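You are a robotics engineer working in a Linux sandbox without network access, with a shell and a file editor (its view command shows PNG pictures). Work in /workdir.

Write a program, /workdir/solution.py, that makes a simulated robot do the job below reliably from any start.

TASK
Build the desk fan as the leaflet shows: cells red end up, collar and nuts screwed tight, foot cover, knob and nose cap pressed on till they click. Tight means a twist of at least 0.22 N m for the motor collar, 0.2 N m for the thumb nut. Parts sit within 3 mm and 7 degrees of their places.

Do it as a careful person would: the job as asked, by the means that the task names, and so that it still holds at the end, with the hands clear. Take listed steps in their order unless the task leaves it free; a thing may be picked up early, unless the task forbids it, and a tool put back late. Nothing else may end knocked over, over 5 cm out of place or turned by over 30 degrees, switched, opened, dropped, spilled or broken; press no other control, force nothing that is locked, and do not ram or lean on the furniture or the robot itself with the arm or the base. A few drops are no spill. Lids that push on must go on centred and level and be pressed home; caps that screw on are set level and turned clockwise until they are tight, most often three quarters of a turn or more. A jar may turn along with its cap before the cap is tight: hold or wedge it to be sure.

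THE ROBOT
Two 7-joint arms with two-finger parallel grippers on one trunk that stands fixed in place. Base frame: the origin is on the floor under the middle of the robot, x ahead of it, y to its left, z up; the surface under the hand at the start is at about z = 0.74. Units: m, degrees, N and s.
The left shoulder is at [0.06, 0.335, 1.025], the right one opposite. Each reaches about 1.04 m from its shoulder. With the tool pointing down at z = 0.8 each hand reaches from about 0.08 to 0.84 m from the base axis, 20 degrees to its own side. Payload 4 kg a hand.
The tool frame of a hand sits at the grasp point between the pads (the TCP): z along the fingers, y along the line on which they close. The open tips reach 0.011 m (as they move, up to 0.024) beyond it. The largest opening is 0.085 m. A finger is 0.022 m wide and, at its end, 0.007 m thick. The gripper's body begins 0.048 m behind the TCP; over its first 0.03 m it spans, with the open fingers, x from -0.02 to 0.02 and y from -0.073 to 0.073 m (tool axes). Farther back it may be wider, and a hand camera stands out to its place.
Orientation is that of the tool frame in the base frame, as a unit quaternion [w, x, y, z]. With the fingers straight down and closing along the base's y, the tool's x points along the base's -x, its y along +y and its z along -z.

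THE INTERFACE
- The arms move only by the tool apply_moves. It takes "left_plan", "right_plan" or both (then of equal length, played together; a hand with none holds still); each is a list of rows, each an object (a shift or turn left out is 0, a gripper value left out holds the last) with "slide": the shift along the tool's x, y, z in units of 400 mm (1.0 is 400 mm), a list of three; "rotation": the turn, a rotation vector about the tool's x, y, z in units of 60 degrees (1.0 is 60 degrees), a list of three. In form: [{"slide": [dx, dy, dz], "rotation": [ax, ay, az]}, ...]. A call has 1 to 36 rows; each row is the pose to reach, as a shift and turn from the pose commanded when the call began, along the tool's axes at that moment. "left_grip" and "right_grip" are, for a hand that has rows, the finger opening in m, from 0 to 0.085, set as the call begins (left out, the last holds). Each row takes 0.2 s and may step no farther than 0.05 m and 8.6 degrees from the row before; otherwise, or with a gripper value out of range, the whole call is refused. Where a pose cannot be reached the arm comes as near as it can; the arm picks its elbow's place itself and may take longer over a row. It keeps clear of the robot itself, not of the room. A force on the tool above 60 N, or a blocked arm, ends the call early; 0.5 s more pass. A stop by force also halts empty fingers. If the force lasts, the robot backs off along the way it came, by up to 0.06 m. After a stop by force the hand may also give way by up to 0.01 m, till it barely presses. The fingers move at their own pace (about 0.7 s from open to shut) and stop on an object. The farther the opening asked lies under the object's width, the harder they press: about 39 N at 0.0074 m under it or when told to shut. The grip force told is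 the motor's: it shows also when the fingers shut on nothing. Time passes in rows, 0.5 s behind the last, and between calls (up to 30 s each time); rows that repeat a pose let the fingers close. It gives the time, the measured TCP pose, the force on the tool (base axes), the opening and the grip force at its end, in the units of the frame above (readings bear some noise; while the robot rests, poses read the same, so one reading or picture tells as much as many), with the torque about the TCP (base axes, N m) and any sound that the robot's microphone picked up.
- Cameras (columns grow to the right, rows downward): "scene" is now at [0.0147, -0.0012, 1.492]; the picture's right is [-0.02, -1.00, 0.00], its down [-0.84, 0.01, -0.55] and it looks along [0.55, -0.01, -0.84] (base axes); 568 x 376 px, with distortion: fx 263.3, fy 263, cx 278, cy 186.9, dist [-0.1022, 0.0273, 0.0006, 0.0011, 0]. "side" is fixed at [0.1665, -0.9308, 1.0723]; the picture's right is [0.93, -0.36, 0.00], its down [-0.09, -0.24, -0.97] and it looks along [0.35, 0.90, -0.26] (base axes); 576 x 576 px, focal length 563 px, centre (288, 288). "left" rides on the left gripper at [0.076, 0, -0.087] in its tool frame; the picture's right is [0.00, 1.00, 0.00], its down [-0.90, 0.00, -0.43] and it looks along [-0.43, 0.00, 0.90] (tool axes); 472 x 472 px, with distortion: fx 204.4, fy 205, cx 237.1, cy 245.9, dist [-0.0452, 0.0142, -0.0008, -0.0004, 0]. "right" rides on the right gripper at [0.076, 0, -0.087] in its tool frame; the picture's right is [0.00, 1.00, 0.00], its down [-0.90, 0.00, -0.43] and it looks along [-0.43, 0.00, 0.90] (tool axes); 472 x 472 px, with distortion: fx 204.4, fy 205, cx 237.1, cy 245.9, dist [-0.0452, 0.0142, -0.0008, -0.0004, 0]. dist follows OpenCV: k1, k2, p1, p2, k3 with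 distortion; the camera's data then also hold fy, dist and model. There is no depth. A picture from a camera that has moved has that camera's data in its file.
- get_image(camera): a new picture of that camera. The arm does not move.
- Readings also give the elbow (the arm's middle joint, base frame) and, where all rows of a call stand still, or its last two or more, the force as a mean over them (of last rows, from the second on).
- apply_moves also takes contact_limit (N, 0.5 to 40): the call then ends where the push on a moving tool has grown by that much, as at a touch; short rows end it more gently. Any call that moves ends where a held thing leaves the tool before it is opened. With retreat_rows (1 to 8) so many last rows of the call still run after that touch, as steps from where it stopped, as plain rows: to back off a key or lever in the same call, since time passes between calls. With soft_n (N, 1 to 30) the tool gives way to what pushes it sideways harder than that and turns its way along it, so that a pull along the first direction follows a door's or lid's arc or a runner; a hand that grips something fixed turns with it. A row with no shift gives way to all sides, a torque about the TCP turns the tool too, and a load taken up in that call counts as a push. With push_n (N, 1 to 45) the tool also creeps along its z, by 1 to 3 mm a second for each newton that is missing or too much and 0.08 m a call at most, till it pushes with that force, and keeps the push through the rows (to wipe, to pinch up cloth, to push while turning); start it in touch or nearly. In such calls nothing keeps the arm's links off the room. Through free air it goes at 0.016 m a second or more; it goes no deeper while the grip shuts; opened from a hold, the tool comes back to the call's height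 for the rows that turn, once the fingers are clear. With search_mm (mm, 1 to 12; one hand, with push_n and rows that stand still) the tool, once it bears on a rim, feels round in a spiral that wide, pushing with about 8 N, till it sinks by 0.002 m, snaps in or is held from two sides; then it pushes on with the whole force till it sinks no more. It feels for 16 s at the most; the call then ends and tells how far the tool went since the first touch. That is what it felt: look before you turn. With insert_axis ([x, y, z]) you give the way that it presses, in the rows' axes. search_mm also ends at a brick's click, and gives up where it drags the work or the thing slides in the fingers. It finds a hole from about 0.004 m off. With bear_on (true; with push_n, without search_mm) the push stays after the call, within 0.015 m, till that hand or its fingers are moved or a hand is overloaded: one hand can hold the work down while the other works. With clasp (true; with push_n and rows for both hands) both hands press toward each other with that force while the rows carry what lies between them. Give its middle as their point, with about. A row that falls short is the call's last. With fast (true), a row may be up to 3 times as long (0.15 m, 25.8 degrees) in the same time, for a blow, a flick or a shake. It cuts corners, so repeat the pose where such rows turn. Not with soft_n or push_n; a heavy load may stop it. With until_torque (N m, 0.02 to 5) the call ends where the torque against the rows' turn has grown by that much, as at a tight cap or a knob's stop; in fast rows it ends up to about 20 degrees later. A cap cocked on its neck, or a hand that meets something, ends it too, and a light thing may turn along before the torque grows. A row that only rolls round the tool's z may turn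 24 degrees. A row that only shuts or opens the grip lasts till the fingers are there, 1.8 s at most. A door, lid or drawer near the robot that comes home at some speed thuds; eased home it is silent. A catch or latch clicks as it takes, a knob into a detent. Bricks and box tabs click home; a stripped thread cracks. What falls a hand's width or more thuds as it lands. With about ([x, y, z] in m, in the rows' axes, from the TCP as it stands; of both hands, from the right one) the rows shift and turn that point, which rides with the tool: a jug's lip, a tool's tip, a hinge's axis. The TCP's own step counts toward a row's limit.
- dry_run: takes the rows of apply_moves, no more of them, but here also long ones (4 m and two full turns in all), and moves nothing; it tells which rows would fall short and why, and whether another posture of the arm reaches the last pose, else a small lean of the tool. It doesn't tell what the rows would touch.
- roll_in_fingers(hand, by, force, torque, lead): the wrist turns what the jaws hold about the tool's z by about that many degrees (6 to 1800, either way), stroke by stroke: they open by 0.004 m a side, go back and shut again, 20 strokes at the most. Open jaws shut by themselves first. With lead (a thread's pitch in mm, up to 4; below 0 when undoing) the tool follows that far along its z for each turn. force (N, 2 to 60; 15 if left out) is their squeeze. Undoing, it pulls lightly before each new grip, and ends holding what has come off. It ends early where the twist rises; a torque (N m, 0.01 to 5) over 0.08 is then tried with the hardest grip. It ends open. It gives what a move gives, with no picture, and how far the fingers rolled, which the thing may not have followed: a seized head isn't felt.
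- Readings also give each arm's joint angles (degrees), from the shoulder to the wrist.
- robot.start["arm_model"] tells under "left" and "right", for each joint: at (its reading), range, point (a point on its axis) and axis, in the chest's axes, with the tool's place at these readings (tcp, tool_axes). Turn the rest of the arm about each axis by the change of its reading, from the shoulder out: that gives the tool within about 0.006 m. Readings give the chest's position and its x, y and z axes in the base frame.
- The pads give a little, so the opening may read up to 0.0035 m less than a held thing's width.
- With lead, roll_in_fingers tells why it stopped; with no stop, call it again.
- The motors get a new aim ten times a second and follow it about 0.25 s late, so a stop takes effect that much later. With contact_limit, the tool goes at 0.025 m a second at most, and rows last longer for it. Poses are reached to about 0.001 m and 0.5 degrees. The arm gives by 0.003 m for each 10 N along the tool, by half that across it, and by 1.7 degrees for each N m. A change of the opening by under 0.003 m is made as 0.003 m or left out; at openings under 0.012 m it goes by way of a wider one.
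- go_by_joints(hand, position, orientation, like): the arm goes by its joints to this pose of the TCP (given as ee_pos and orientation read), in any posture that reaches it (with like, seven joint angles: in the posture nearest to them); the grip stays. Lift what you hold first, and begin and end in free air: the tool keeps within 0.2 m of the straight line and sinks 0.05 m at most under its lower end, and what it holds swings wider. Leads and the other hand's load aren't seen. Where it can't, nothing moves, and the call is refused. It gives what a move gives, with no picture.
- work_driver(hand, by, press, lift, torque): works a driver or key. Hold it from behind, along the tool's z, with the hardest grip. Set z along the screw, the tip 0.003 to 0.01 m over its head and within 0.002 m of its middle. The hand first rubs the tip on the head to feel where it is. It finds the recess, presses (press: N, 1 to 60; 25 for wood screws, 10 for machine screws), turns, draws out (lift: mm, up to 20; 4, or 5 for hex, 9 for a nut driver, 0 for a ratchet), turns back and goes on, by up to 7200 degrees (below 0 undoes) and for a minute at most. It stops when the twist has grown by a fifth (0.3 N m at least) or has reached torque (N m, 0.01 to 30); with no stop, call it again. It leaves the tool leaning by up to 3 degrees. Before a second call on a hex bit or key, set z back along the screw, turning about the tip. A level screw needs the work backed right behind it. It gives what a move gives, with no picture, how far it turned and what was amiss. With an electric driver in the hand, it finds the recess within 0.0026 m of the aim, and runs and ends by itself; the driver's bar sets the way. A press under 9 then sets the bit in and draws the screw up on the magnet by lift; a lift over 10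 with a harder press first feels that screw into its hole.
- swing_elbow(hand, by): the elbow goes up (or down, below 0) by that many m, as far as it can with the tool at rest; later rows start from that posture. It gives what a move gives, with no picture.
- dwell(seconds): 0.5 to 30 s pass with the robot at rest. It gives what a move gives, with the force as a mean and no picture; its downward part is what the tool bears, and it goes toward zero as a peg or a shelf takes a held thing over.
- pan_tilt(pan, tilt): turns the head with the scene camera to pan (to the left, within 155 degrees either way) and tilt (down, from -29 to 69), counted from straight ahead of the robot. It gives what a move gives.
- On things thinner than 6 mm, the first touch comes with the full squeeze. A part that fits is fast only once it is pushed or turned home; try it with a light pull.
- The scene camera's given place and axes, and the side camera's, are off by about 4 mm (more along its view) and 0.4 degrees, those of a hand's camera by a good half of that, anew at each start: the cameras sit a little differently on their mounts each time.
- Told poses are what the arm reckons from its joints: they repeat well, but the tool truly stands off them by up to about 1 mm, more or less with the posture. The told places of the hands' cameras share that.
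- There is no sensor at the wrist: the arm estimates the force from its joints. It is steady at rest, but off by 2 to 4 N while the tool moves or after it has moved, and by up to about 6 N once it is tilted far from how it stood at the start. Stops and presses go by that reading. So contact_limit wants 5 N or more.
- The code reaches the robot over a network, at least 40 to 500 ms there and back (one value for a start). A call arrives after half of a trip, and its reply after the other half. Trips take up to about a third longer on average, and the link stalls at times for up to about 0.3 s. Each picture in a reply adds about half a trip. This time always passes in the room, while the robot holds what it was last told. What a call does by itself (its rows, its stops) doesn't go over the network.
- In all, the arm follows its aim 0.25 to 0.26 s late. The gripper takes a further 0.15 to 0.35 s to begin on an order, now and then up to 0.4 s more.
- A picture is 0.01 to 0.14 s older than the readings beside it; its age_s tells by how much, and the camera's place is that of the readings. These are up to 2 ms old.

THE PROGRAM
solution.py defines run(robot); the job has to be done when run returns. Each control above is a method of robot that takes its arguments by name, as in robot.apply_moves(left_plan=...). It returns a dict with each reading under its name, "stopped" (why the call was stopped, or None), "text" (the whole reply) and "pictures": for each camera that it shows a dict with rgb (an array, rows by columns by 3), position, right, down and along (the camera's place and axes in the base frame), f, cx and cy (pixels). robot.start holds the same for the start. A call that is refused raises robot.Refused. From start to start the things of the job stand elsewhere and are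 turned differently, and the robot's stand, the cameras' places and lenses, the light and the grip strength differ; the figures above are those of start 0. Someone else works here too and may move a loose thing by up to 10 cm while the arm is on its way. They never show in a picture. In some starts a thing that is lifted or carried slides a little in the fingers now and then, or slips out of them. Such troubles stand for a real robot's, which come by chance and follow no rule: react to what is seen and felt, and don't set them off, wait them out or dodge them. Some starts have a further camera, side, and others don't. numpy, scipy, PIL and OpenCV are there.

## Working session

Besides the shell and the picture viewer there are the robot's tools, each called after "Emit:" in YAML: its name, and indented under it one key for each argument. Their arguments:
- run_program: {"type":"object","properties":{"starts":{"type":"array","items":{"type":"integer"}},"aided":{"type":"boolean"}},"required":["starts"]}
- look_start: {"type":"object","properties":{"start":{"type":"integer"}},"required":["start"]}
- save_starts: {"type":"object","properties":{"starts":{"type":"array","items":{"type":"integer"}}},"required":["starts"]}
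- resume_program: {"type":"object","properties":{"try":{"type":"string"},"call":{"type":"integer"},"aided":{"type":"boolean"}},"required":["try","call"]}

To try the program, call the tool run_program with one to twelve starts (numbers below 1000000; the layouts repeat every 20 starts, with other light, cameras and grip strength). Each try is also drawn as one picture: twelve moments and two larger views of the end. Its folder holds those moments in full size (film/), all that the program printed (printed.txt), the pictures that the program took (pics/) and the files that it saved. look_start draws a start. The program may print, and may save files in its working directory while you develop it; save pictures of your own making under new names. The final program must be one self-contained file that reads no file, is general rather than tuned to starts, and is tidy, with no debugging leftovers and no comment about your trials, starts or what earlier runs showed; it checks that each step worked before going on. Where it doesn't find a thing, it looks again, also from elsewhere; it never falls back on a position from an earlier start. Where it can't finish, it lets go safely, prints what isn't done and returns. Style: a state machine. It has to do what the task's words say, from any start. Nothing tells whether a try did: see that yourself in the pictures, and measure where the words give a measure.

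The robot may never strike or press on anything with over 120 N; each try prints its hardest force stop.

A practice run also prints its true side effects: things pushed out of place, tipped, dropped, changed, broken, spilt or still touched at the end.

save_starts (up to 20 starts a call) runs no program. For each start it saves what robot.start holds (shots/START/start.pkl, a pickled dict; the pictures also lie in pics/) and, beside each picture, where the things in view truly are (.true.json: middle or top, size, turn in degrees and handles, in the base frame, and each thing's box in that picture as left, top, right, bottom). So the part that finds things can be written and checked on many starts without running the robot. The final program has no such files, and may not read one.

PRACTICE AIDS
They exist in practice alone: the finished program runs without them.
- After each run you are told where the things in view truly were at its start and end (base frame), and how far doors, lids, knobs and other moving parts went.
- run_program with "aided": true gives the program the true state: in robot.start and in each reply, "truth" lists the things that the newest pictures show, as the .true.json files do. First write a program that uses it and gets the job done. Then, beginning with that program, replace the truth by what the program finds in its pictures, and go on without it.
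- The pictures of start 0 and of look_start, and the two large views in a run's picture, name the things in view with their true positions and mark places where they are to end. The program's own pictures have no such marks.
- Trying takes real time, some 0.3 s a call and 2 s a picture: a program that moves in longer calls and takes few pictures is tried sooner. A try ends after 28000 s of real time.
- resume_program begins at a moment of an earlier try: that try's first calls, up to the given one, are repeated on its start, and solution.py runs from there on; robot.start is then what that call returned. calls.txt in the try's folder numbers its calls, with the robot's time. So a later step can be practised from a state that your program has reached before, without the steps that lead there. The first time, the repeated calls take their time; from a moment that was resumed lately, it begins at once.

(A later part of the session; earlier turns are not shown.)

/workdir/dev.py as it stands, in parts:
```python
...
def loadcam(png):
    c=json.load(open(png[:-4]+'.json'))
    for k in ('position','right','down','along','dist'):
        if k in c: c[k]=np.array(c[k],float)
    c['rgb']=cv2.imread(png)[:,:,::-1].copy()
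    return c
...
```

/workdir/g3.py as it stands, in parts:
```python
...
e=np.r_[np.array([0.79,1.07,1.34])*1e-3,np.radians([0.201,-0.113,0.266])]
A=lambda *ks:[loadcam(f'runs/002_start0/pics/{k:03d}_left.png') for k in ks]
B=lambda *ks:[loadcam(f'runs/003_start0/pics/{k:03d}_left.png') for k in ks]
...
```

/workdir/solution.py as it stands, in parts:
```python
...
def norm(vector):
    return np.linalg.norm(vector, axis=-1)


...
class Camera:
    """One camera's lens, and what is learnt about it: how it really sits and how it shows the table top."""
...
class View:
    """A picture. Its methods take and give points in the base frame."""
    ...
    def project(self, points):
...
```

Emit:
run_program:
  starts: [400,401,403,405,407,410,414,419,411,415,418,402]
  aided: false

```text
start 400: the program ran to its end; ended at 1598 s after 696 calls; force stops 0; side effects: none; picture: runs/028_start400/film.png
truly, at the start (base frame, m): desk fan motor middle [0.561, -0.266, 0.772], turned -100.0 degrees; blue cell middle [0.609, -0.409, 0.776], turned -93.0 degrees; blue cell middle [0.6, -0.476, 0.776], turned -101.0 degrees; speed switch middle [0.62, -0.344, 0.784], turned -99.0 degrees; white fan rotor middle [0.402, 0.105, 0.75], turned -71.0 degrees; fan drum middle [0.608, 0.118, 0.768], turned -87.0 degrees; front guard middle [0.422, 0.285, 0.747], turned -93.0 degrees; orange bush middle [0.488, -0.256, 0.748], turned -96.0 degrees; orange bush middle [0.482, -0.32, 0.748], turned -94.0 degrees; orange bush middle [0.471, -0.387, 0.748], turned -99.0 degrees; orange bush middle [0.459, -0.456, 0.748], turned -99.0 degrees; motor collar middle [0.629, -0.273, 0.751], turned -99.0 degrees; foot cover middle [0.632, 0.317, 0.76], turned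 -42.0 degrees; speed knob middle [0.54, -0.397, 0.751], turned -104.0 degrees; nose cap middle [0.551, -0.335, 0.75], turned -93.0 degrees; thumb nut middle [0.421, -0.247, 0.75], turned -93.0 degrees
truly, at the end (base frame, m): desk fan motor middle [0.561, -0.091, 0.778], turned -87.0 degrees; blue cell middle [0.456, -0.054, 0.79], turned -3.0 degrees; blue cell middle [0.455, -0.126, 0.79], turned -11.0 degrees; speed switch middle [0.455, -0.09, 0.798], turned -91.0 degrees; white fan rotor middle [0.56, -0.091, 0.787], turned -86.0 degrees; fan drum middle [0.561, -0.091, 0.786], turned -90.0 degrees; front guard middle [0.561, -0.091, 0.821], turned -90.0 degrees; orange bush middle [0.621, -0.032, 0.821], turned -89.0 degrees; orange bush middle [0.619, -0.15, 0.821], turned -80.0 degrees; orange bush middle [0.501, -0.031, 0.821], turned -31.0 degrees; orange bush middle [0.501, -0.149, 0.821], turned -69.0 degrees; motor collar middle [0.56, -0.09, 0.767], turned -136.0 degrees; foot cover middle [0.455, -0.089, 0.793], turned -91.0 degrees; speed knob middle [0.455, -0.09, 0.835], turned -60.0 degrees; nose cap middle [0.561, -0.091, 0.805], turned -64.0 degrees; thumb nut middle [0.62, -0.031, 0.831], turned -104.0 degrees
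The motor is in its place.
The motor collar holds a twist of 0.48 N m.
The motor collar is in its place.
The speed switch is in its place.
The cell is in its place.
The cell is in its place.
The foot cover has slid in the fingers.
The foot cover is in its place.
The speed knob is in its place.
The rotor is in its place.
The nose cap is in its place.
The drum is in its place.
The front guard is in its place.
The bush is in its place.
The bush is in its place.
The bush is in its place.
The bush is in its place.
The thumb nut holds a twist of 0.34 N m.
The thumb nut is in its place.
The thumb nut holds a twist of 0.36 N m.
The thumb nut is in its place.
The thumb nut holds a twist of 0.36 N m.
The thumb nut is in its place.
The thumb nut holds a twist of 0.29 N m.
The thumb nut is in its place.
The fan is built.

start 401: the program ran to its end; ended at 1771 s after 777 calls; force stops 0; side effects: none; picture: runs/028_start401/film.png
truly, at the start (base frame, m): desk fan motor middle [0.574, -0.31, 0.772], turned -93.0 degrees; blue cell middle [0.64, -0.446, 0.776], turned -86.0 degrees; blue cell middle [0.639, -0.514, 0.776], turned -94.0 degrees; speed switch middle [0.642, -0.38, 0.784], turned -92.0 degrees; white fan rotor middle [0.444, 0.117, 0.75], turned -114.0 degrees; fan drum middle [0.624, 0.117, 0.768], turned -97.0 degrees; front guard middle [0.517, 0.305, 0.747], turned 3.0 degrees; orange bush middle [0.501, -0.309, 0.748], turned -89.0 degrees; orange bush middle [0.502, -0.373, 0.748], turned -87.0 degrees; orange bush middle [0.5, -0.441, 0.748], turned -92.0 degrees; orange bush middle [0.496, -0.512, 0.748], turned -92.0 degrees; motor collar middle [0.643, -0.308, 0.751], turned -92.0 degrees; foot cover middle [0.77, 0.329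, 0.76], turned -146.0 degrees; speed knob middle [0.569, -0.443, 0.751], turned -97.0 degrees; nose cap middle [0.573, -0.379, 0.75], turned -86.0 degrees; thumb nut middle [0.433, -0.308, 0.75], turned -86.0 degrees
truly, at the end (base frame, m): desk fan motor middle [0.61, -0.09, 0.778], turned -71.0 degrees; blue cell middle [0.505, -0.125, 0.79], turned -2.0 degrees; blue cell middle [0.505, -0.053, 0.79], turned -5.0 degrees; speed switch middle [0.505, -0.089, 0.798], turned -91.0 degrees; white fan rotor middle [0.61, -0.091, 0.787], turned -130.0 degrees; fan drum middle [0.61, -0.09, 0.786], turned -91.0 degrees; front guard middle [0.61, -0.09, 0.821], turned 0.0 degrees; orange bush middle [0.668, -0.151, 0.821], turned -74.0 degrees; orange bush middle [0.551, -0.031, 0.821], turned -59.0 degrees; orange bush middle [0.549, -0.149, 0.821], turned -48.0 degrees; orange bush middle [0.67, -0.032, 0.821], turned -46.0 degrees; motor collar middle [0.61, -0.091, 0.767], turned -134.0 degrees; foot cover middle [0.505, -0.09, 0.793], turned 90.0 degrees; speed knob middle [0.505, -0.089, 0.835], turned -52.0 degrees; nose cap middle [0.61, -0.09, 0.805], turned -57.0 degrees; thumb nut middle [0.67, -0.031, 0.831], turned -78.0 degrees
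The motor has slipped out of the fingers.
The motor has slipped out of the fingers.
The motor is in its place.
The motor collar holds a twist of 0.64 N m.
The motor collar is in its place.
The speed switch is in its place.
The cell is in its place.
The cell is in its place.
The foot cover has slid in the fingers.
The foot cover has slipped out of the fingers.
The foot cover has slid in the fingers.
The foot cover is in its place.
The speed knob is in its place.
The rotor is in its place.
The nose cap is in its place.
The drum is in its place.
The front guard is in its place.
The bush is in its place.
The bush is in its place.
The bush is in its place.
The bush is in its place.
The thumb nut holds a twist of 0.62 N m.
The thumb nut is in its place.
The thumb nut holds a twist of 0.36 N m.
The thumb nut is in its place.
The thumb nut holds a twist of 0.34 N m.
The thumb nut is in its place.
The thumb nut holds a twist of 0.34 N m.
The thumb nut is in its place.
The fan is built.

start 403: the program ran to its end; ended at 1868 s after 779 calls; force stops 0; side effects: none; picture: runs/028_start403/film.png
truly, at the start (base frame, m): desk fan motor middle [0.624, -0.224, 0.772], turned -89.0 degrees; blue cell middle [0.701, -0.354, 0.776], turned -81.0 degrees; blue cell middle [0.705, -0.422, 0.776], turned -89.0 degrees; speed switch middle [0.698, -0.289, 0.784], turned -87.0 degrees; white fan rotor middle [0.495, 0.111, 0.75], turned -179.0 degrees; fan drum middle [0.742, 0.152, 0.768], turned -95.0 degrees; front guard middle [0.494, 0.297, 0.747], turned -15.0 degrees; orange bush middle [0.551, -0.23, 0.748], turned -84.0 degrees; orange bush middle [0.558, -0.293, 0.748], turned -83.0 degrees; orange bush middle [0.561, -0.361, 0.748], turned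 -87.0 degrees; orange bush middle [0.563, -0.432, 0.748], turned -87.0 degrees; motor collar middle [0.692, -0.217, 0.751], turned -88.0 degrees; foot cover middle [0.678, 0.355, 0.76], turned -168.0 degrees; speed knob middle [0.63, -0.357, 0.751], turned -92.0 degrees; nose cap middle [0.628, -0.294, 0.75], turned -81.0 degrees; thumb nut middle [0.484, -0.234, 0.75], turned -81.0 degrees
truly, at the end (base frame, m): desk fan motor middle [0.66, -0.04, 0.778], turned -71.0 degrees; blue cell middle [0.555, -0.003, 0.79], turned -6.0 degrees; blue cell middle [0.554, -0.076, 0.79], turned -1.0 degrees; speed switch middle [0.555, -0.039, 0.798], turned -90.0 degrees; white fan rotor middle [0.66, -0.04, 0.787], turned -180.0 degrees; fan drum middle [0.66, -0.04, 0.786], turned -90.0 degrees; front guard middle [0.66, -0.04, 0.821], turned 0.0 degrees; orange bush middle [0.72, 0.019, 0.821], turned -90.0 degrees; orange bush middle [0.6, -0.099, 0.821], turned -48.0 degrees; orange bush middle [0.601, 0.02, 0.821], turned -58.0 degrees; orange bush middle [0.718, -0.1, 0.821], turned -49.0 degrees; motor collar middle [0.66, -0.041, 0.767], turned -142.0 degrees; foot cover middle [0.555, -0.04, 0.793], turned -91.0 degrees; speed knob middle [0.555, -0.039, 0.835], turned -63.0 degrees; nose cap middle [0.66, -0.04, 0.805], turned -52.0 degrees; thumb nut middle [0.72, 0.018, 0.831], turned -94.0 degrees
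The motor is in its place.
The motor collar holds a twist of 0.42 N m.
The motor collar is in its place.
The speed switch has slid in the fingers.
The speed switch is in its place.
The cell is in its place.
The cell is in its place.
The foot cover has slid in the fingers.
The foot cover is in its place.
The speed knob is in its place.
The rotor is in its place.
The nose cap is in its place.
The drum is in its place.
The front guard is in its place.
The bush is in its place.
The bush is in its place.
The bush is in its place.
The bush is in its place.
The thumb nut holds a twist of 0.30 N m.
The thumb nut is in its place.
The thumb nut holds a twist of 0.30 N m.
The thumb nut is in its place.
The thumb nut holds a twist of 0.28 N m.
The thumb nut is in its place.
The thumb nut holds a twist of 0.49 N m.
The thumb nut is in its place.
The fan is built.

start 405: the program ran to its end; ended at 1935 s after 748 calls; force stops 0; side effects: none; picture: runs/028_start405/film.png
truly, at the start (base frame, m): desk fan motor middle [0.579, -0.246, 0.772], turned -84.0 degrees; blue cell middle [0.666, -0.369, 0.776], turned -76.0 degrees; blue cell middle [0.676, -0.436, 0.776], turned -85.0 degrees; speed switch middle [0.657, -0.304, 0.784], turned -83.0 degrees; white fan rotor middle [0.469, 0.157, 0.75], turned -107.0 degrees; fan drum middle [0.649, 0.169, 0.768], turned -87.0 degrees; front guard middle [0.503, 0.34, 0.747], turned -90.0 degrees; orange bush middle [0.506, -0.257, 0.748], turned -79.0 degrees; orange bush middle [0.518, -0.32, 0.748], turned -78.0 degrees; orange bush middle [0.527, -0.387, 0.748], turned -82.0 degrees; orange bush middle [0.535, -0.457, 0.748], turned -82.0 degrees; motor collar middle [0.646, -0.233, 0.751], turned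 -83.0 degrees; foot cover middle [0.662, 0.337, 0.76], turned -147.0 degrees; speed knob middle [0.596, -0.377, 0.751], turned -87.0 degrees; nose cap middle [0.589, -0.314, 0.75], turned -77.0 degrees; thumb nut middle [0.439, -0.267, 0.75], turned -76.0 degrees
truly, at the end (base frame, m): desk fan motor middle [0.61, -0.041, 0.778], turned -70.0 degrees; blue cell middle [0.506, -0.004, 0.79], turned -2.0 degrees; blue cell middle [0.505, -0.076, 0.79], turned 5.0 degrees; speed switch middle [0.505, -0.039, 0.798], turned -90.0 degrees; white fan rotor middle [0.61, -0.041, 0.787], turned -132.0 degrees; fan drum middle [0.611, -0.041, 0.786], turned -91.0 degrees; front guard middle [0.611, -0.041, 0.821], turned -90.0 degrees; orange bush middle [0.669, -0.1, 0.821], turned -81.0 degrees; orange bush middle [0.67, 0.019, 0.821], turned -47.0 degrees; orange bush middle [0.55, -0.1, 0.821], turned -68.0 degrees; orange bush middle [0.551, 0.019, 0.821], turned -32.0 degrees; motor collar middle [0.61, -0.04, 0.767], turned -36.0 degrees; foot cover middle [0.505, -0.039, 0.793], turned 89.0 degrees; speed knob middle [0.505, -0.039, 0.835], turned -57.0 degrees; nose cap middle [0.61, -0.041, 0.805], turned -46.0 degrees; thumb nut middle [0.669, -0.1, 0.831], turned -83.0 degrees
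The motor is in its place.
The motor collar holds a twist of 0.90 N m.
The motor collar is in its place.
The speed switch is in its place.
The cell is in its place.
The cell is in its place.
The foot cover has slid in the fingers.
The foot cover is in its place.
The speed knob is in its place.
The rotor is in its place.
The nose cap is in its place.
The drum is in its place.
The front guard is in its place.
The bush is in its place.
The bush is in its place.
The bush is in its place.
The bush is in its place.
The thumb nut holds a twist of 0.36 N m.
The thumb nut is in its place.
The thumb nut holds a twist of 0.41 N m.
The thumb nut is in its place.
The thumb nut holds a twist of 0.36 N m.
The thumb nut is in its place.
The thumb nut holds a twist of 0.36 N m.
The thumb nut is in its place.
The fan is built.

start 407: the program ran to its end; ended at 1582 s after 679 calls; force stops 0; side effects: none; picture: runs/028_start407/film.png
truly, at the start (base frame, m): desk fan motor middle [0.687, -0.354, 0.772], turned -92.0 degrees; blue cell middle [0.755, -0.489, 0.776], turned -85.0 degrees; blue cell middle [0.756, -0.557, 0.776], turned -93.0 degrees; speed switch middle [0.757, -0.423, 0.784], turned -91.0 degrees; white fan rotor middle [0.519, 0.006, 0.75], turned -80.0 degrees; fan drum middle [0.686, 0.007, 0.768], turned -85.0 degrees; front guard middle [0.493, 0.191, 0.747], turned 108.0 degrees; orange bush middle [0.614, -0.355, 0.748], turned -88.0 degrees; orange bush middle [0.616, -0.419, 0.748], turned -86.0 degrees; orange bush middle [0.616, -0.486, 0.748], turned -91.0 degrees; orange bush middle [0.613, -0.557, 0.748], turned -91.0 degrees; motor collar middle [0.756, -0.351, 0.751], turned -91.0 degrees; foot cover middle [0.758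, 0.249, 0.76], turned 12.0 degrees; speed knob middle [0.685, -0.487, 0.751], turned -96.0 degrees; nose cap middle [0.687, -0.424, 0.75], turned -85.0 degrees; thumb nut middle [0.546, -0.355, 0.75], turned -85.0 degrees
truly, at the end (base frame, m): desk fan motor middle [0.66, -0.19, 0.778], turned -77.0 degrees; blue cell middle [0.555, -0.153, 0.79], turned 5.0 degrees; blue cell middle [0.555, -0.225, 0.79], turned -154.0 degrees; speed switch middle [0.555, -0.189, 0.798], turned -90.0 degrees; white fan rotor middle [0.66, -0.191, 0.787], turned -100.0 degrees; fan drum middle [0.66, -0.19, 0.786], turned -90.0 degrees; front guard middle [0.66, -0.191, 0.821], turned 90.0 degrees; orange bush middle [0.601, -0.13, 0.821], turned -76.0 degrees; orange bush middle [0.719, -0.25, 0.821], turned -59.0 degrees; orange bush middle [0.721, -0.131, 0.821], turned -61.0 degrees; orange bush middle [0.6, -0.249, 0.821], turned -61.0 degrees; motor collar middle [0.66, -0.19, 0.767], turned -38.0 degrees; foot cover middle [0.555, -0.189, 0.793], turned -91.0 degrees; speed knob middle [0.555, -0.189, 0.835], turned -66.0 degrees; nose cap middle [0.66, -0.19, 0.805], turned -56.0 degrees; thumb nut middle [0.601, -0.13, 0.831], turned -87.0 degrees
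The motor is in its place.
The motor collar holds a twist of 0.62 N m.
The motor collar is in its place.
The speed switch is in its place.
The cell is in its place.
The cell is in its place.
The foot cover has slid in the fingers.
The foot cover is in its place.
The speed knob is in its place.
The rotor is in its place.
The nose cap is in its place.
The drum is in its place.
The front guard is in its place.
The bush is in its place.
The bush is in its place.
The bush is in its place.
The bush is in its place.
The thumb nut holds a twist of 0.39 N m.
The thumb nut is in its place.
The thumb nut holds a twist of 0.30 N m.
The thumb nut is in its place.
The thumb nut holds a twist of 0.30 N m.
The thumb nut is in its place.
The thumb nut holds a twist of 0.34 N m.
The thumb nut is in its place.
The fan is built.

start 410: the program ran to its end; ended at 1911 s after 784 calls; force stops 0; side effects: none; picture: runs/028_start410/film.png
truly, at the start (base frame, m): desk fan motor middle [0.627, -0.319, 0.772], turned -86.0 degrees; blue cell middle [0.708, -0.446, 0.776], turned -79.0 degrees; blue cell middle [0.715, -0.513, 0.776], turned -87.0 degrees; speed switch middle [0.702, -0.38, 0.784], turned -85.0 degrees; white fan rotor middle [0.487, 0.03, 0.75], turned 17.0 degrees; fan drum middle [0.71, 0.098, 0.768], turned 78.0 degrees; front guard middle [0.5, 0.303, 0.747], turned 172.0 degrees; orange bush middle [0.554, -0.327, 0.748], turned -82.0 degrees; orange bush middle [0.563, -0.39, 0.748], turned -81.0 degrees; orange bush middle [0.569, -0.457, 0.748], turned -85.0 degrees; orange bush middle [0.573, -0.528, 0.748], turned -85.0 degrees; motor collar middle [0.694, -0.309, 0.751], turned -85.0 degrees; foot cover middle [0.902, 0.247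, 0.76], turned -172.0 degrees; speed knob middle [0.638, -0.451, 0.751], turned -90.0 degrees; nose cap middle [0.633, -0.387, 0.75], turned -79.0 degrees; thumb nut middle [0.486, -0.334, 0.75], turned -79.0 degrees
truly, at the end (base frame, m): desk fan motor middle [0.66, -0.141, 0.778], turned -66.0 degrees; blue cell middle [0.555, -0.104, 0.79], turned 11.0 degrees; blue cell middle [0.555, -0.176, 0.79], turned -2.0 degrees; speed switch middle [0.555, -0.139, 0.798], turned -90.0 degrees; white fan rotor middle [0.66, -0.141, 0.787], turned 14.0 degrees; fan drum middle [0.66, -0.14, 0.786], turned 90.0 degrees; front guard middle [0.66, -0.14, 0.821], turned 180.0 degrees; orange bush middle [0.719, -0.082, 0.821], turned -104.0 degrees; orange bush middle [0.601, -0.08, 0.821], turned -31.0 degrees; orange bush middle [0.718, -0.201, 0.821], turned -45.0 degrees; orange bush middle [0.6, -0.2, 0.821], turned -48.0 degrees; motor collar middle [0.66, -0.14, 0.767], turned -58.0 degrees; foot cover middle [0.555, -0.139, 0.793], turned -91.0 degrees; speed knob middle [0.555, -0.139, 0.835], turned -60.0 degrees; nose cap middle [0.66, -0.141, 0.805], turned -56.0 degrees; thumb nut middle [0.72, -0.081, 0.831], turned -92.0 degrees
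The motor has slipped out of the fingers.
The motor is in its place.
The motor collar holds a twist of 0.96 N m.
The motor collar is in its place.
The speed switch is in its place.
The cell is in its place.
The cell is in its place.
The foot cover has slid in the fingers.
The foot cover is in its place.
The speed knob is in its place.
The rotor is in its place.
The nose cap is in its place.
The drum is in its place.
The front guard is in its place.
The bush is in its place.
The bush is in its place.
The bush is in its place.
The bush is in its place.
The thumb nut holds a twist of 0.36 N m.
The thumb nut is in its place.
The thumb nut holds a twist of 0.41 N m.
The thumb nut is in its place.
The thumb nut holds a twist of 0.36 N m.
The thumb nut is in its place.
The thumb nut holds a twist of 0.33 N m.
The thumb nut is in its place.
The fan is built.

start 414: the program ran to its end; ended at 1796 s after 785 calls; force stops 0; side effects: none; picture: runs/028_start414/film.png
truly, at the start (base frame, m): desk fan motor middle [0.644, -0.326, 0.772], turned -99.0 degrees; blue cell middle [0.697, -0.468, 0.776], turned -91.0 degrees; blue cell middle [0.689, -0.535, 0.776], turned -100.0 degrees; speed switch middle [0.705, -0.403, 0.784], turned -98.0 degrees; white fan rotor middle [0.456, 0.039, 0.75], turned -133.0 degrees; fan drum middle [0.718, 0.062, 0.768], turned 89.0 degrees; front guard middle [0.537, 0.236, 0.747], turned -99.0 degrees; orange bush middle [0.571, -0.319, 0.748], turned -94.0 degrees; orange bush middle [0.566, -0.382, 0.748], turned -93.0 degrees; orange bush middle [0.558, -0.45, 0.748], turned -97.0 degrees; orange bush middle [0.547, -0.52, 0.748], turned -97.0 degrees; motor collar middle [0.712, -0.331, 0.751], turned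 -98.0 degrees; foot cover middle [0.875, 0.233, 0.76], turned 26.0 degrees; speed knob middle [0.627, -0.458, 0.751], turned -102.0 degrees; nose cap middle [0.636, -0.395, 0.75], turned -92.0 degrees; thumb nut middle [0.504, -0.312, 0.75], turned -91.0 degrees
truly, at the end (base frame, m): desk fan motor middle [0.661, -0.14, 0.778], turned -87.0 degrees; blue cell middle [0.556, -0.103, 0.79], turned -2.0 degrees; blue cell middle [0.555, -0.175, 0.79], turned -11.0 degrees; speed switch middle [0.555, -0.139, 0.798], turned -90.0 degrees; white fan rotor middle [0.661, -0.14, 0.787], turned -152.0 degrees; fan drum middle [0.66, -0.139, 0.786], turned 89.0 degrees; front guard middle [0.661, -0.141, 0.821], turned -91.0 degrees; orange bush middle [0.719, -0.2, 0.821], turned -79.0 degrees; orange bush middle [0.602, -0.08, 0.821], turned -68.0 degrees; orange bush middle [0.72, -0.082, 0.821], turned -67.0 degrees; orange bush middle [0.601, -0.199, 0.821], turned -67.0 degrees; motor collar middle [0.661, -0.14, 0.767], turned -148.0 degrees; foot cover middle [0.556, -0.139, 0.793], turned -90.0 degrees; speed knob middle [0.555, -0.139, 0.835], turned -70.0 degrees; nose cap middle [0.661, -0.14, 0.805], turned -77.0 degrees; thumb nut middle [0.72, -0.081, 0.831], turned -98.0 degrees
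The motor is in its place.
The motor collar holds a twist of 1.03 N m.
The motor collar is in its place.
The speed switch is in its place.
The cell is in its place.
The cell is in its place.
The foot cover has slid in the fingers.
The foot cover has slipped out of the fingers.
The foot cover has slid in the fingers.
The foot cover is in its place.
The speed knob is in its place.
The rotor is in its place.
The nose cap is in its place.
The drum is in its place.
The front guard is in its place.
The bush is in its place.
The bush is in its place.
The bush is in its place.
The bush is in its place.
The thumb nut holds a twist of 0.39 N m.
The thumb nut is in its place.
The thumb nut holds a twist of 0.34 N m.
The thumb nut is in its place.
The thumb nut holds a twist of 0.39 N m.
The thumb nut is in its place.
The thumb nut holds a twist of 0.43 N m.
The thumb nut is in its place.
The fan is built.

start 419: the program ran to its end; ended at 1529 s after 681 calls; force stops 0; side effects: none; picture: runs/028_start419/film.png
truly, at the start (base frame, m): desk fan motor middle [0.646, -0.291, 0.772], turned -101.0 degrees; blue cell middle [0.692, -0.435, 0.776], turned -94.0 degrees; blue cell middle [0.682, -0.502, 0.776], turned -102.0 degrees; speed switch middle [0.704, -0.37, 0.784], turned -100.0 degrees; white fan rotor middle [0.444, 0.168, 0.75], turned 78.0 degrees; fan drum middle [0.672, 0.123, 0.768], turned -93.0 degrees; front guard middle [0.578, 0.343, 0.747], turned -93.0 degrees; orange bush middle [0.574, -0.281, 0.748], turned -97.0 degrees; orange bush middle [0.566, -0.344, 0.748], turned -95.0 degrees; orange bush middle [0.555, -0.411, 0.748], turned -100.0 degrees; orange bush middle [0.541, -0.48, 0.748], turned -100.0 degrees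; motor collar middle [0.714, -0.299, 0.751], turned -100.0 degrees; foot cover middle [0.773, 0.293, 0.76], turned -125.0 degrees; speed knob middle [0.623, -0.422, 0.751], turned -105.0 degrees; nose cap middle [0.635, -0.36, 0.75], turned -94.0 degrees; thumb nut middle [0.507, -0.27, 0.75], turned -94.0 degrees
truly, at the end (base frame, m): desk fan motor middle [0.61, -0.09, 0.778], turned -71.0 degrees; blue cell middle [0.505, -0.125, 0.79], turned -5.0 degrees; blue cell middle [0.505, -0.053, 0.79], turned -13.0 degrees; speed switch middle [0.505, -0.089, 0.798], turned -90.0 degrees; white fan rotor middle [0.61, -0.089, 0.787], turned 78.0 degrees; fan drum middle [0.61, -0.09, 0.786], turned -91.0 degrees; front guard middle [0.61, -0.09, 0.821], turned -91.0 degrees; orange bush middle [0.551, -0.03, 0.821], turned -69.0 degrees; orange bush middle [0.668, -0.15, 0.821], turned -82.0 degrees; orange bush middle [0.67, -0.032, 0.821], turned -55.0 degrees; orange bush middle [0.55, -0.149, 0.821], turned -44.0 degrees; motor collar middle [0.61, -0.09, 0.767], turned -137.0 degrees; foot cover middle [0.505, -0.089, 0.793], turned 89.0 degrees; speed knob middle [0.505, -0.089, 0.835], turned -61.0 degrees; nose cap middle [0.61, -0.09, 0.805], turned -73.0 degrees; thumb nut middle [0.67, -0.031, 0.831], turned -111.0 degrees
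The motor is in its place.
The motor collar holds a twist of 0.69 N m.
The motor collar is in its place.
The speed switch is in its place.
The cell is in its place.
The cell is in its place.
The foot cover has slid in the fingers.
The foot cover is in its place.
The speed knob is in its place.
The rotor is in its place.
The nose cap is in its place.
The drum has slid in the fingers.
The drum is in its place.
The front guard is in its place.
The bush is in its place.
The bush is in its place.
The bush is in its place.
The bush is in its place.
The thumb nut holds a twist of 0.30 N m.
The thumb nut is in its place.
The thumb nut holds a twist of 0.45 N m.
The thumb nut is in its place.
The thumb nut holds a twist of 0.67 N m.
The thumb nut is in its place.
The thumb nut holds a twist of 0.62 N m.
The thumb nut is in its place.
The fan is built.

start 411: the program ran to its end; ended at 2151 s after 829 calls; force stops 0; side effects: none; picture: runs/028_start411/film.png
truly, at the start (base frame, m): desk fan motor middle [0.653, -0.165, 0.772], turned -100.0 degrees; blue cell middle [0.703, -0.307, 0.776], turned -92.0 degrees; blue cell middle [0.694, -0.375, 0.776], turned -101.0 degrees; speed switch middle [0.713, -0.242, 0.784], turned -99.0 degrees; white fan rotor middle [0.495, 0.209, 0.75], turned 2.0 degrees; fan drum middle [0.709, 0.208, 0.768], turned -85.0 degrees; front guard middle [0.596, 0.381, 0.747], turned -91.0 degrees; orange bush middle [0.581, -0.155, 0.748], turned -95.0 degrees; orange bush middle [0.574, -0.219, 0.748], turned -94.0 degrees; orange bush middle [0.564, -0.286, 0.748], turned -98.0 degrees; orange bush middle [0.552, -0.356, 0.748], turned -98.0 degrees; motor collar middle [0.721, -0.171, 0.751], turned -99.0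 degrees; foot cover middle [0.875, 0.366, 0.76], turned -132.0 degrees; speed knob middle [0.633, -0.296, 0.751], turned -104.0 degrees; nose cap middle [0.644, -0.233, 0.75], turned -93.0 degrees; thumb nut middle [0.513, -0.147, 0.75], turned -92.0 degrees
truly, at the end (base frame, m): desk fan motor middle [0.66, 0.009, 0.778], turned -87.0 degrees; blue cell middle [0.555, -0.025, 0.79], turned -18.0 degrees; blue cell middle [0.555, 0.047, 0.79], turned -26.0 degrees; speed switch middle [0.555, 0.01, 0.798], turned -90.0 degrees; white fan rotor middle [0.66, 0.009, 0.787], turned -13.0 degrees; fan drum middle [0.66, 0.01, 0.786], turned -91.0 degrees; front guard middle [0.66, 0.01, 0.821], turned -90.0 degrees; orange bush middle [0.72, 0.069, 0.821], turned -89.0 degrees; orange bush middle [0.719, -0.05, 0.821], turned -89.0 degrees; orange bush middle [0.601, 0.07, 0.821], turned -70.0 degrees; orange bush middle [0.6, -0.049, 0.821], turned -84.0 degrees; motor collar middle [0.66, 0.01, 0.767], turned -134.0 degrees; foot cover middle [0.555, 0.011, 0.793], turned 90.0 degrees; speed knob middle [0.555, 0.01, 0.835], turned -74.0 degrees; nose cap middle [0.66, 0.009, 0.805], turned -79.0 degrees; thumb nut middle [0.6, -0.049, 0.831], turned -113.0 degrees
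The motor is in its place.
The motor collar holds a twist of 0.74 N m.
The motor collar is in its place.
The speed switch is in its place.
The cell is in its place.
The cell is in its place.
The foot cover is in its place.
The speed knob is in its place.
The rotor is in its place.
The nose cap is in its place.
The drum is in its place.
The front guard is in its place.
The bush is in its place.
The bush is in its place.
The bush is in its place.
The bush is in its place.
The thumb nut holds a twist of 0.30 N m.
The thumb nut is in its place.
The thumb nut holds a twist of 0.32 N m.
The thumb nut is in its place.
The thumb nut holds a twist of 0.29 N m.
The thumb nut is in its place.
The thumb nut holds a twist of 0.36 N m.
The thumb nut is in its place.
The fan is built.

start 415: the program ran to its end; ended at 2430 s after 946 calls; force stops 0; side effects: none; picture: runs/028_start415/film.png
truly, at the start (base frame, m): desk fan motor middle [0.713, -0.236, 0.772], turned -80.0 degrees; blue cell middle [0.808, -0.354, 0.776], turned -73.0 degrees; blue cell middle [0.822, -0.42, 0.776], turned -81.0 degrees; speed switch middle [0.795, -0.289, 0.784], turned -79.0 degrees; white fan rotor middle [0.583, 0.147, 0.75], turned -92.0 degrees; fan drum middle [0.775, 0.174, 0.768], turned -88.0 degrees; front guard middle [0.564, 0.317, 0.747], turned -97.0 degrees; orange bush middle [0.641, -0.253, 0.748], turned -76.0 degrees; orange bush middle [0.657, -0.314, 0.748], turned -74.0 degrees; orange bush middle [0.67, -0.381, 0.748], turned -78.0 degrees; orange bush middle [0.683, -0.45, 0.748], turned -78.0 degrees; motor collar middle [0.779, -0.219, 0.751], turned -79.0 degrees; foot cover middle [0.751, 0.347, 0.76], turned 61.0 degrees; speed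 knob middle [0.738, -0.367, 0.751], turned -84.0 degrees; nose cap middle [0.727, -0.304, 0.75], turned -73.0 degrees; thumb nut middle [0.575, -0.267, 0.75], turned -73.0 degrees
truly, at the end (base frame, m): desk fan motor middle [0.71, -0.04, 0.778], turned -85.0 degrees; blue cell middle [0.605, -0.075, 0.79], turned -3.0 degrees; blue cell middle [0.605, -0.003, 0.79], turned -6.0 degrees; speed switch middle [0.605, -0.039, 0.798], turned -90.0 degrees; white fan rotor middle [0.71, -0.04, 0.787], turned -107.0 degrees; fan drum middle [0.71, -0.04, 0.786], turned -90.0 degrees; front guard middle [0.71, -0.04, 0.821], turned -90.0 degrees; orange bush middle [0.769, -0.1, 0.821], turned -76.0 degrees; orange bush middle [0.77, 0.019, 0.821], turned -41.0 degrees; orange bush middle [0.651, 0.02, 0.821], turned -47.0 degrees; orange bush middle [0.65, -0.099, 0.821], turned -44.0 degrees; motor collar middle [0.71, -0.04, 0.767], turned -131.0 degrees; foot cover middle [0.605, -0.039, 0.793], turned -91.0 degrees; speed knob middle [0.605, -0.039, 0.835], turned -54.0 degrees; nose cap middle [0.71, -0.04, 0.805], turned -42.0 degrees; thumb nut middle [0.651, 0.02, 0.831], turned -77.0 degrees
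The motor is in its place.
The motor collar holds a twist of 0.62 N m.
The motor collar is in its place.
The speed switch is in its place.
The cell is in its place.
The cell is in its place.
The foot cover has slid in the fingers.
The foot cover has slid in the fingers.
The foot cover is in its place.
The speed knob is in its place.
The rotor is in its place.
The nose cap is in its place.
The drum is in its place.
The front guard is in its place.
The bush is in its place.
The bush is in its place.
The bush is in its place.
The bush is in its place.
The thumb nut holds a twist of 0.39 N m.
The thumb nut is in its place.
The thumb nut holds a twist of 0.29 N m.
The thumb nut is in its place.
The thumb nut holds a twist of 0.30 N m.
The thumb nut is in its place.
The thumb nut holds a twist of 0.39 N m.
The thumb nut is in its place.
The fan is built.

start 418: the program ran to its end; ended at 2008 s after 807 calls; force stops 0; side effects: none; picture: runs/028_start418/film.png
truly, at the start (base frame, m): desk fan motor middle [0.584, -0.396, 0.772], turned -96.0 degrees; blue cell middle [0.642, -0.535, 0.776], turned -89.0 degrees; blue cell middle [0.637, -0.603, 0.776], turned -97.0 degrees; speed switch middle [0.648, -0.47, 0.784], turned -95.0 degrees; white fan rotor middle [0.418, -0.015, 0.75], turned -81.0 degrees; fan drum middle [0.607, 0.009, 0.768], turned -94.0 degrees; front guard middle [0.392, 0.163, 0.747], turned -174.0 degrees; orange bush middle [0.511, -0.391, 0.748], turned -92.0 degrees; orange bush middle [0.509, -0.455, 0.748], turned -91.0 degrees; orange bush middle [0.503, -0.522, 0.748], turned -95.0 degrees; orange bush middle [0.495, -0.593, 0.748], turned -95.0 degrees; motor collar middle [0.653, -0.398, 0.751], turned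 -96.0 degrees; foot cover middle [0.617, 0.203, 0.76], turned -113.0 degrees; speed knob middle [0.572, -0.528, 0.751], turned -100.0 degrees; nose cap middle [0.579, -0.465, 0.75], turned -89.0 degrees; thumb nut middle [0.444, -0.386, 0.75], turned -89.0 degrees
truly, at the end (base frame, m): desk fan motor middle [0.561, -0.19, 0.778], turned -84.0 degrees; blue cell middle [0.455, -0.225, 0.79], turned 6.0 degrees; blue cell middle [0.456, -0.154, 0.79], turned 8.0 degrees; speed switch middle [0.455, -0.189, 0.798], turned -90.0 degrees; white fan rotor middle [0.561, -0.191, 0.787], turned -82.0 degrees; fan drum middle [0.56, -0.19, 0.786], turned -91.0 degrees; front guard middle [0.561, -0.191, 0.821], turned 90.0 degrees; orange bush middle [0.501, -0.249, 0.821], turned -82.0 degrees; orange bush middle [0.501, -0.131, 0.821], turned -43.0 degrees; orange bush middle [0.619, -0.251, 0.821], turned -45.0 degrees; orange bush middle [0.62, -0.132, 0.821], turned -47.0 degrees; motor collar middle [0.561, -0.19, 0.767], turned -145.0 degrees; foot cover middle [0.456, -0.189, 0.793], turned -90.0 degrees; speed knob middle [0.455, -0.189, 0.835], turned -69.0 degrees; nose cap middle [0.561, -0.19, 0.805], turned -60.0 degrees; thumb nut middle [0.621, -0.131, 0.831], turned -73.0 degrees
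The motor is in its place.
The motor collar holds a twist of 1.00 N m.
The motor collar is in its place.
The speed switch is in its place.
The cell is in its place.
The cell is in its place.
The foot cover has slid in the fingers.
The foot cover is in its place.
The speed knob is in its place.
The rotor is in its place.
The nose cap is in its place.
The drum is in its place.
The front guard is in its place.
The bush is in its place.
The bush is in its place.
The bush is in its place.
The bush is in its place.
The thumb nut holds a twist of 0.34 N m.
The thumb nut is in its place.
The thumb nut holds a twist of 0.34 N m.
The thumb nut is in its place.
The thumb nut holds a twist of 0.39 N m.
The thumb nut is in its place.
The thumb nut holds a twist of 0.34 N m.
The thumb nut is in its place.
The fan is built.

start 402: the program ran to its end; ended at 2035 s after 759 calls; force stops 0; side effects: none; picture: runs/028_start402/film.png
truly, at the start (base frame, m): desk fan motor middle [0.501, -0.26, 0.772], turned -98.0 degrees; blue cell middle [0.557, -0.4, 0.776], turned -90.0 degrees; blue cell middle [0.55, -0.468, 0.776], turned -98.0 degrees; speed switch middle [0.564, -0.335, 0.784], turned -96.0 degrees; white fan rotor middle [0.402, 0.105, 0.75], turned -101.0 degrees; fan drum middle [0.58, 0.087, 0.768], turned -87.0 degrees; front guard middle [0.403, 0.295, 0.747], turned -84.0 degrees; orange bush middle [0.428, -0.254, 0.748], turned -93.0 degrees; orange bush middle [0.425, -0.317, 0.748], turned -92.0 degrees; orange bush middle [0.418, -0.385, 0.748], turned -96.0 degrees; orange bush middle [0.408, -0.455, 0.748], turned -96.0 degrees; motor collar middle [0.57, -0.263, 0.751], turned -97.0 degrees; foot cover middle [0.563,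 0.272, 0.76], turned -93.0 degrees; speed knob middle [0.487, -0.392, 0.751], turned -101.0 degrees; nose cap middle [0.495, -0.329, 0.75], turned -90.0 degrees; thumb nut middle [0.361, -0.248, 0.75], turned -90.0 degrees
truly, at the end (base frame, m): desk fan motor middle [0.51, -0.091, 0.778], turned -84.0 degrees; blue cell middle [0.406, -0.053, 0.79], turned -1.0 degrees; blue cell middle [0.405, -0.125, 0.79], turned -8.0 degrees; speed switch middle [0.405, -0.089, 0.798], turned -90.0 degrees; white fan rotor middle [0.51, -0.091, 0.787], turned -104.0 degrees; fan drum middle [0.511, -0.091, 0.786], turned -90.0 degrees; front guard middle [0.511, -0.091, 0.821], turned -91.0 degrees; orange bush middle [0.569, -0.151, 0.821], turned -106.0 degrees; orange bush middle [0.451, -0.149, 0.821], turned -81.0 degrees; orange bush middle [0.451, -0.03, 0.821], turned -36.0 degrees; orange bush middle [0.57, -0.032, 0.821], turned -50.0 degrees; motor collar middle [0.51, -0.09, 0.767], turned -126.0 degrees; foot cover middle [0.405, -0.089, 0.793], turned 90.0 degrees; speed knob middle [0.405, -0.089, 0.835], turned -55.0 degrees; nose cap middle [0.51, -0.091, 0.805], turned -61.0 degrees; thumb nut middle [0.569, -0.15, 0.831], turned -128.0 degrees
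The motor is in its place.
The motor collar holds a twist of 1.03 N m.
The motor collar is in its place.
The speed switch is in its place.
The cell is in its place.
The cell is in its place.
The foot cover has slid in the fingers.
The foot cover is in its place.
The speed knob is in its place.
The rotor is in its place.
The nose cap is in its place.
The drum is in its place.
The front guard is in its place.
The bush is in its place.
The bush is in its place.
The bush is in its place.
The bush is in its place.
The thumb nut holds a twist of 0.34 N m.
The thumb nut is in its place.
The thumb nut holds a twist of 0.28 N m.
The thumb nut is in its place.
The thumb nut holds a twist of 0.41 N m.
The thumb nut is in its place.
The thumb nut holds a twist of 0.43 N m.
The thumb nut is in its place.
The fan is built.
```

```bash
cd /workdir; cat > fin.py <<'E'
exec(open('lib.py').read())
def pics(d): return sorted(glob.glob(d+'/pics/*_[lr]*.png'),key=lambda f:int(f.split('/')[-1].split('_')[0]))
def cut(f,at,r,size,label):
    p=dev.loadcam(f); v=View(Camera(p),p); u=v.project(at)[0]; h=int(r*204/norm(at-v.eye))
    im=cv2.resize(cv2.getRectSubPix(p['rgb'].astype(np.uint8),(2*h,2*h),tuple(u)),(size,size),interpolation=cv2.INTER_CUBIC)
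    cv2.putText(im,label,(3,16),0,0.55,(255,255,0),1); return im
C={0:(.56,-.09),1:(.61,-.09),2:(.51,-.09),3:(.66,-.04),4:(.61,-.09),5:(.61,-.04),6:(.66,-.09),7:(.66,-.19),8:(.61,-.14),9:(.56,-.19),10:(.66,-.14),11:(.66,.01),12:(.51,-.14),13:(.61,-.19),14:(.66,-.14),15:(.71,-.04),16:(.66,-.19),17:(.56,-.04),18:(.56,-.19),19:(.61,-.09)}
A,B=[],[]
for d in sorted(glob.glob(f'runs/{sys.argv[1]}_*')):
    s=int(d.split('start')[1]); c=np.array([*C[s%20],.83]); P=pics(d)
    A.append(cut(P[-2],c-(.02,0,0),.125,380,str(s)))
    # the last picture of the right hand before the left hand goes for the cover
    names=[f.split('_')[-1] for f in P]; k=next(i for i in range(20,len(P)) if names[i]=='left.png')
    B.append(cut(P[k-1],c+(-.09,0,-.03),.08,300,str(s)))
for name,L in(('a',A),('b',B)):
    L+=[L[0]*0]*(-len(L)%4); cv2.imwrite(f'v/{name}.png',np.vstack([np.hstack(L[i:i+4]) for i in range(0,len(L),4)])[...,::-1])
E
python fin.py 028; ls runs/028_start400/pics | wc -l; cmp solution.py runs/028_start400/solution.py && echo same
```

```text
320
same
```

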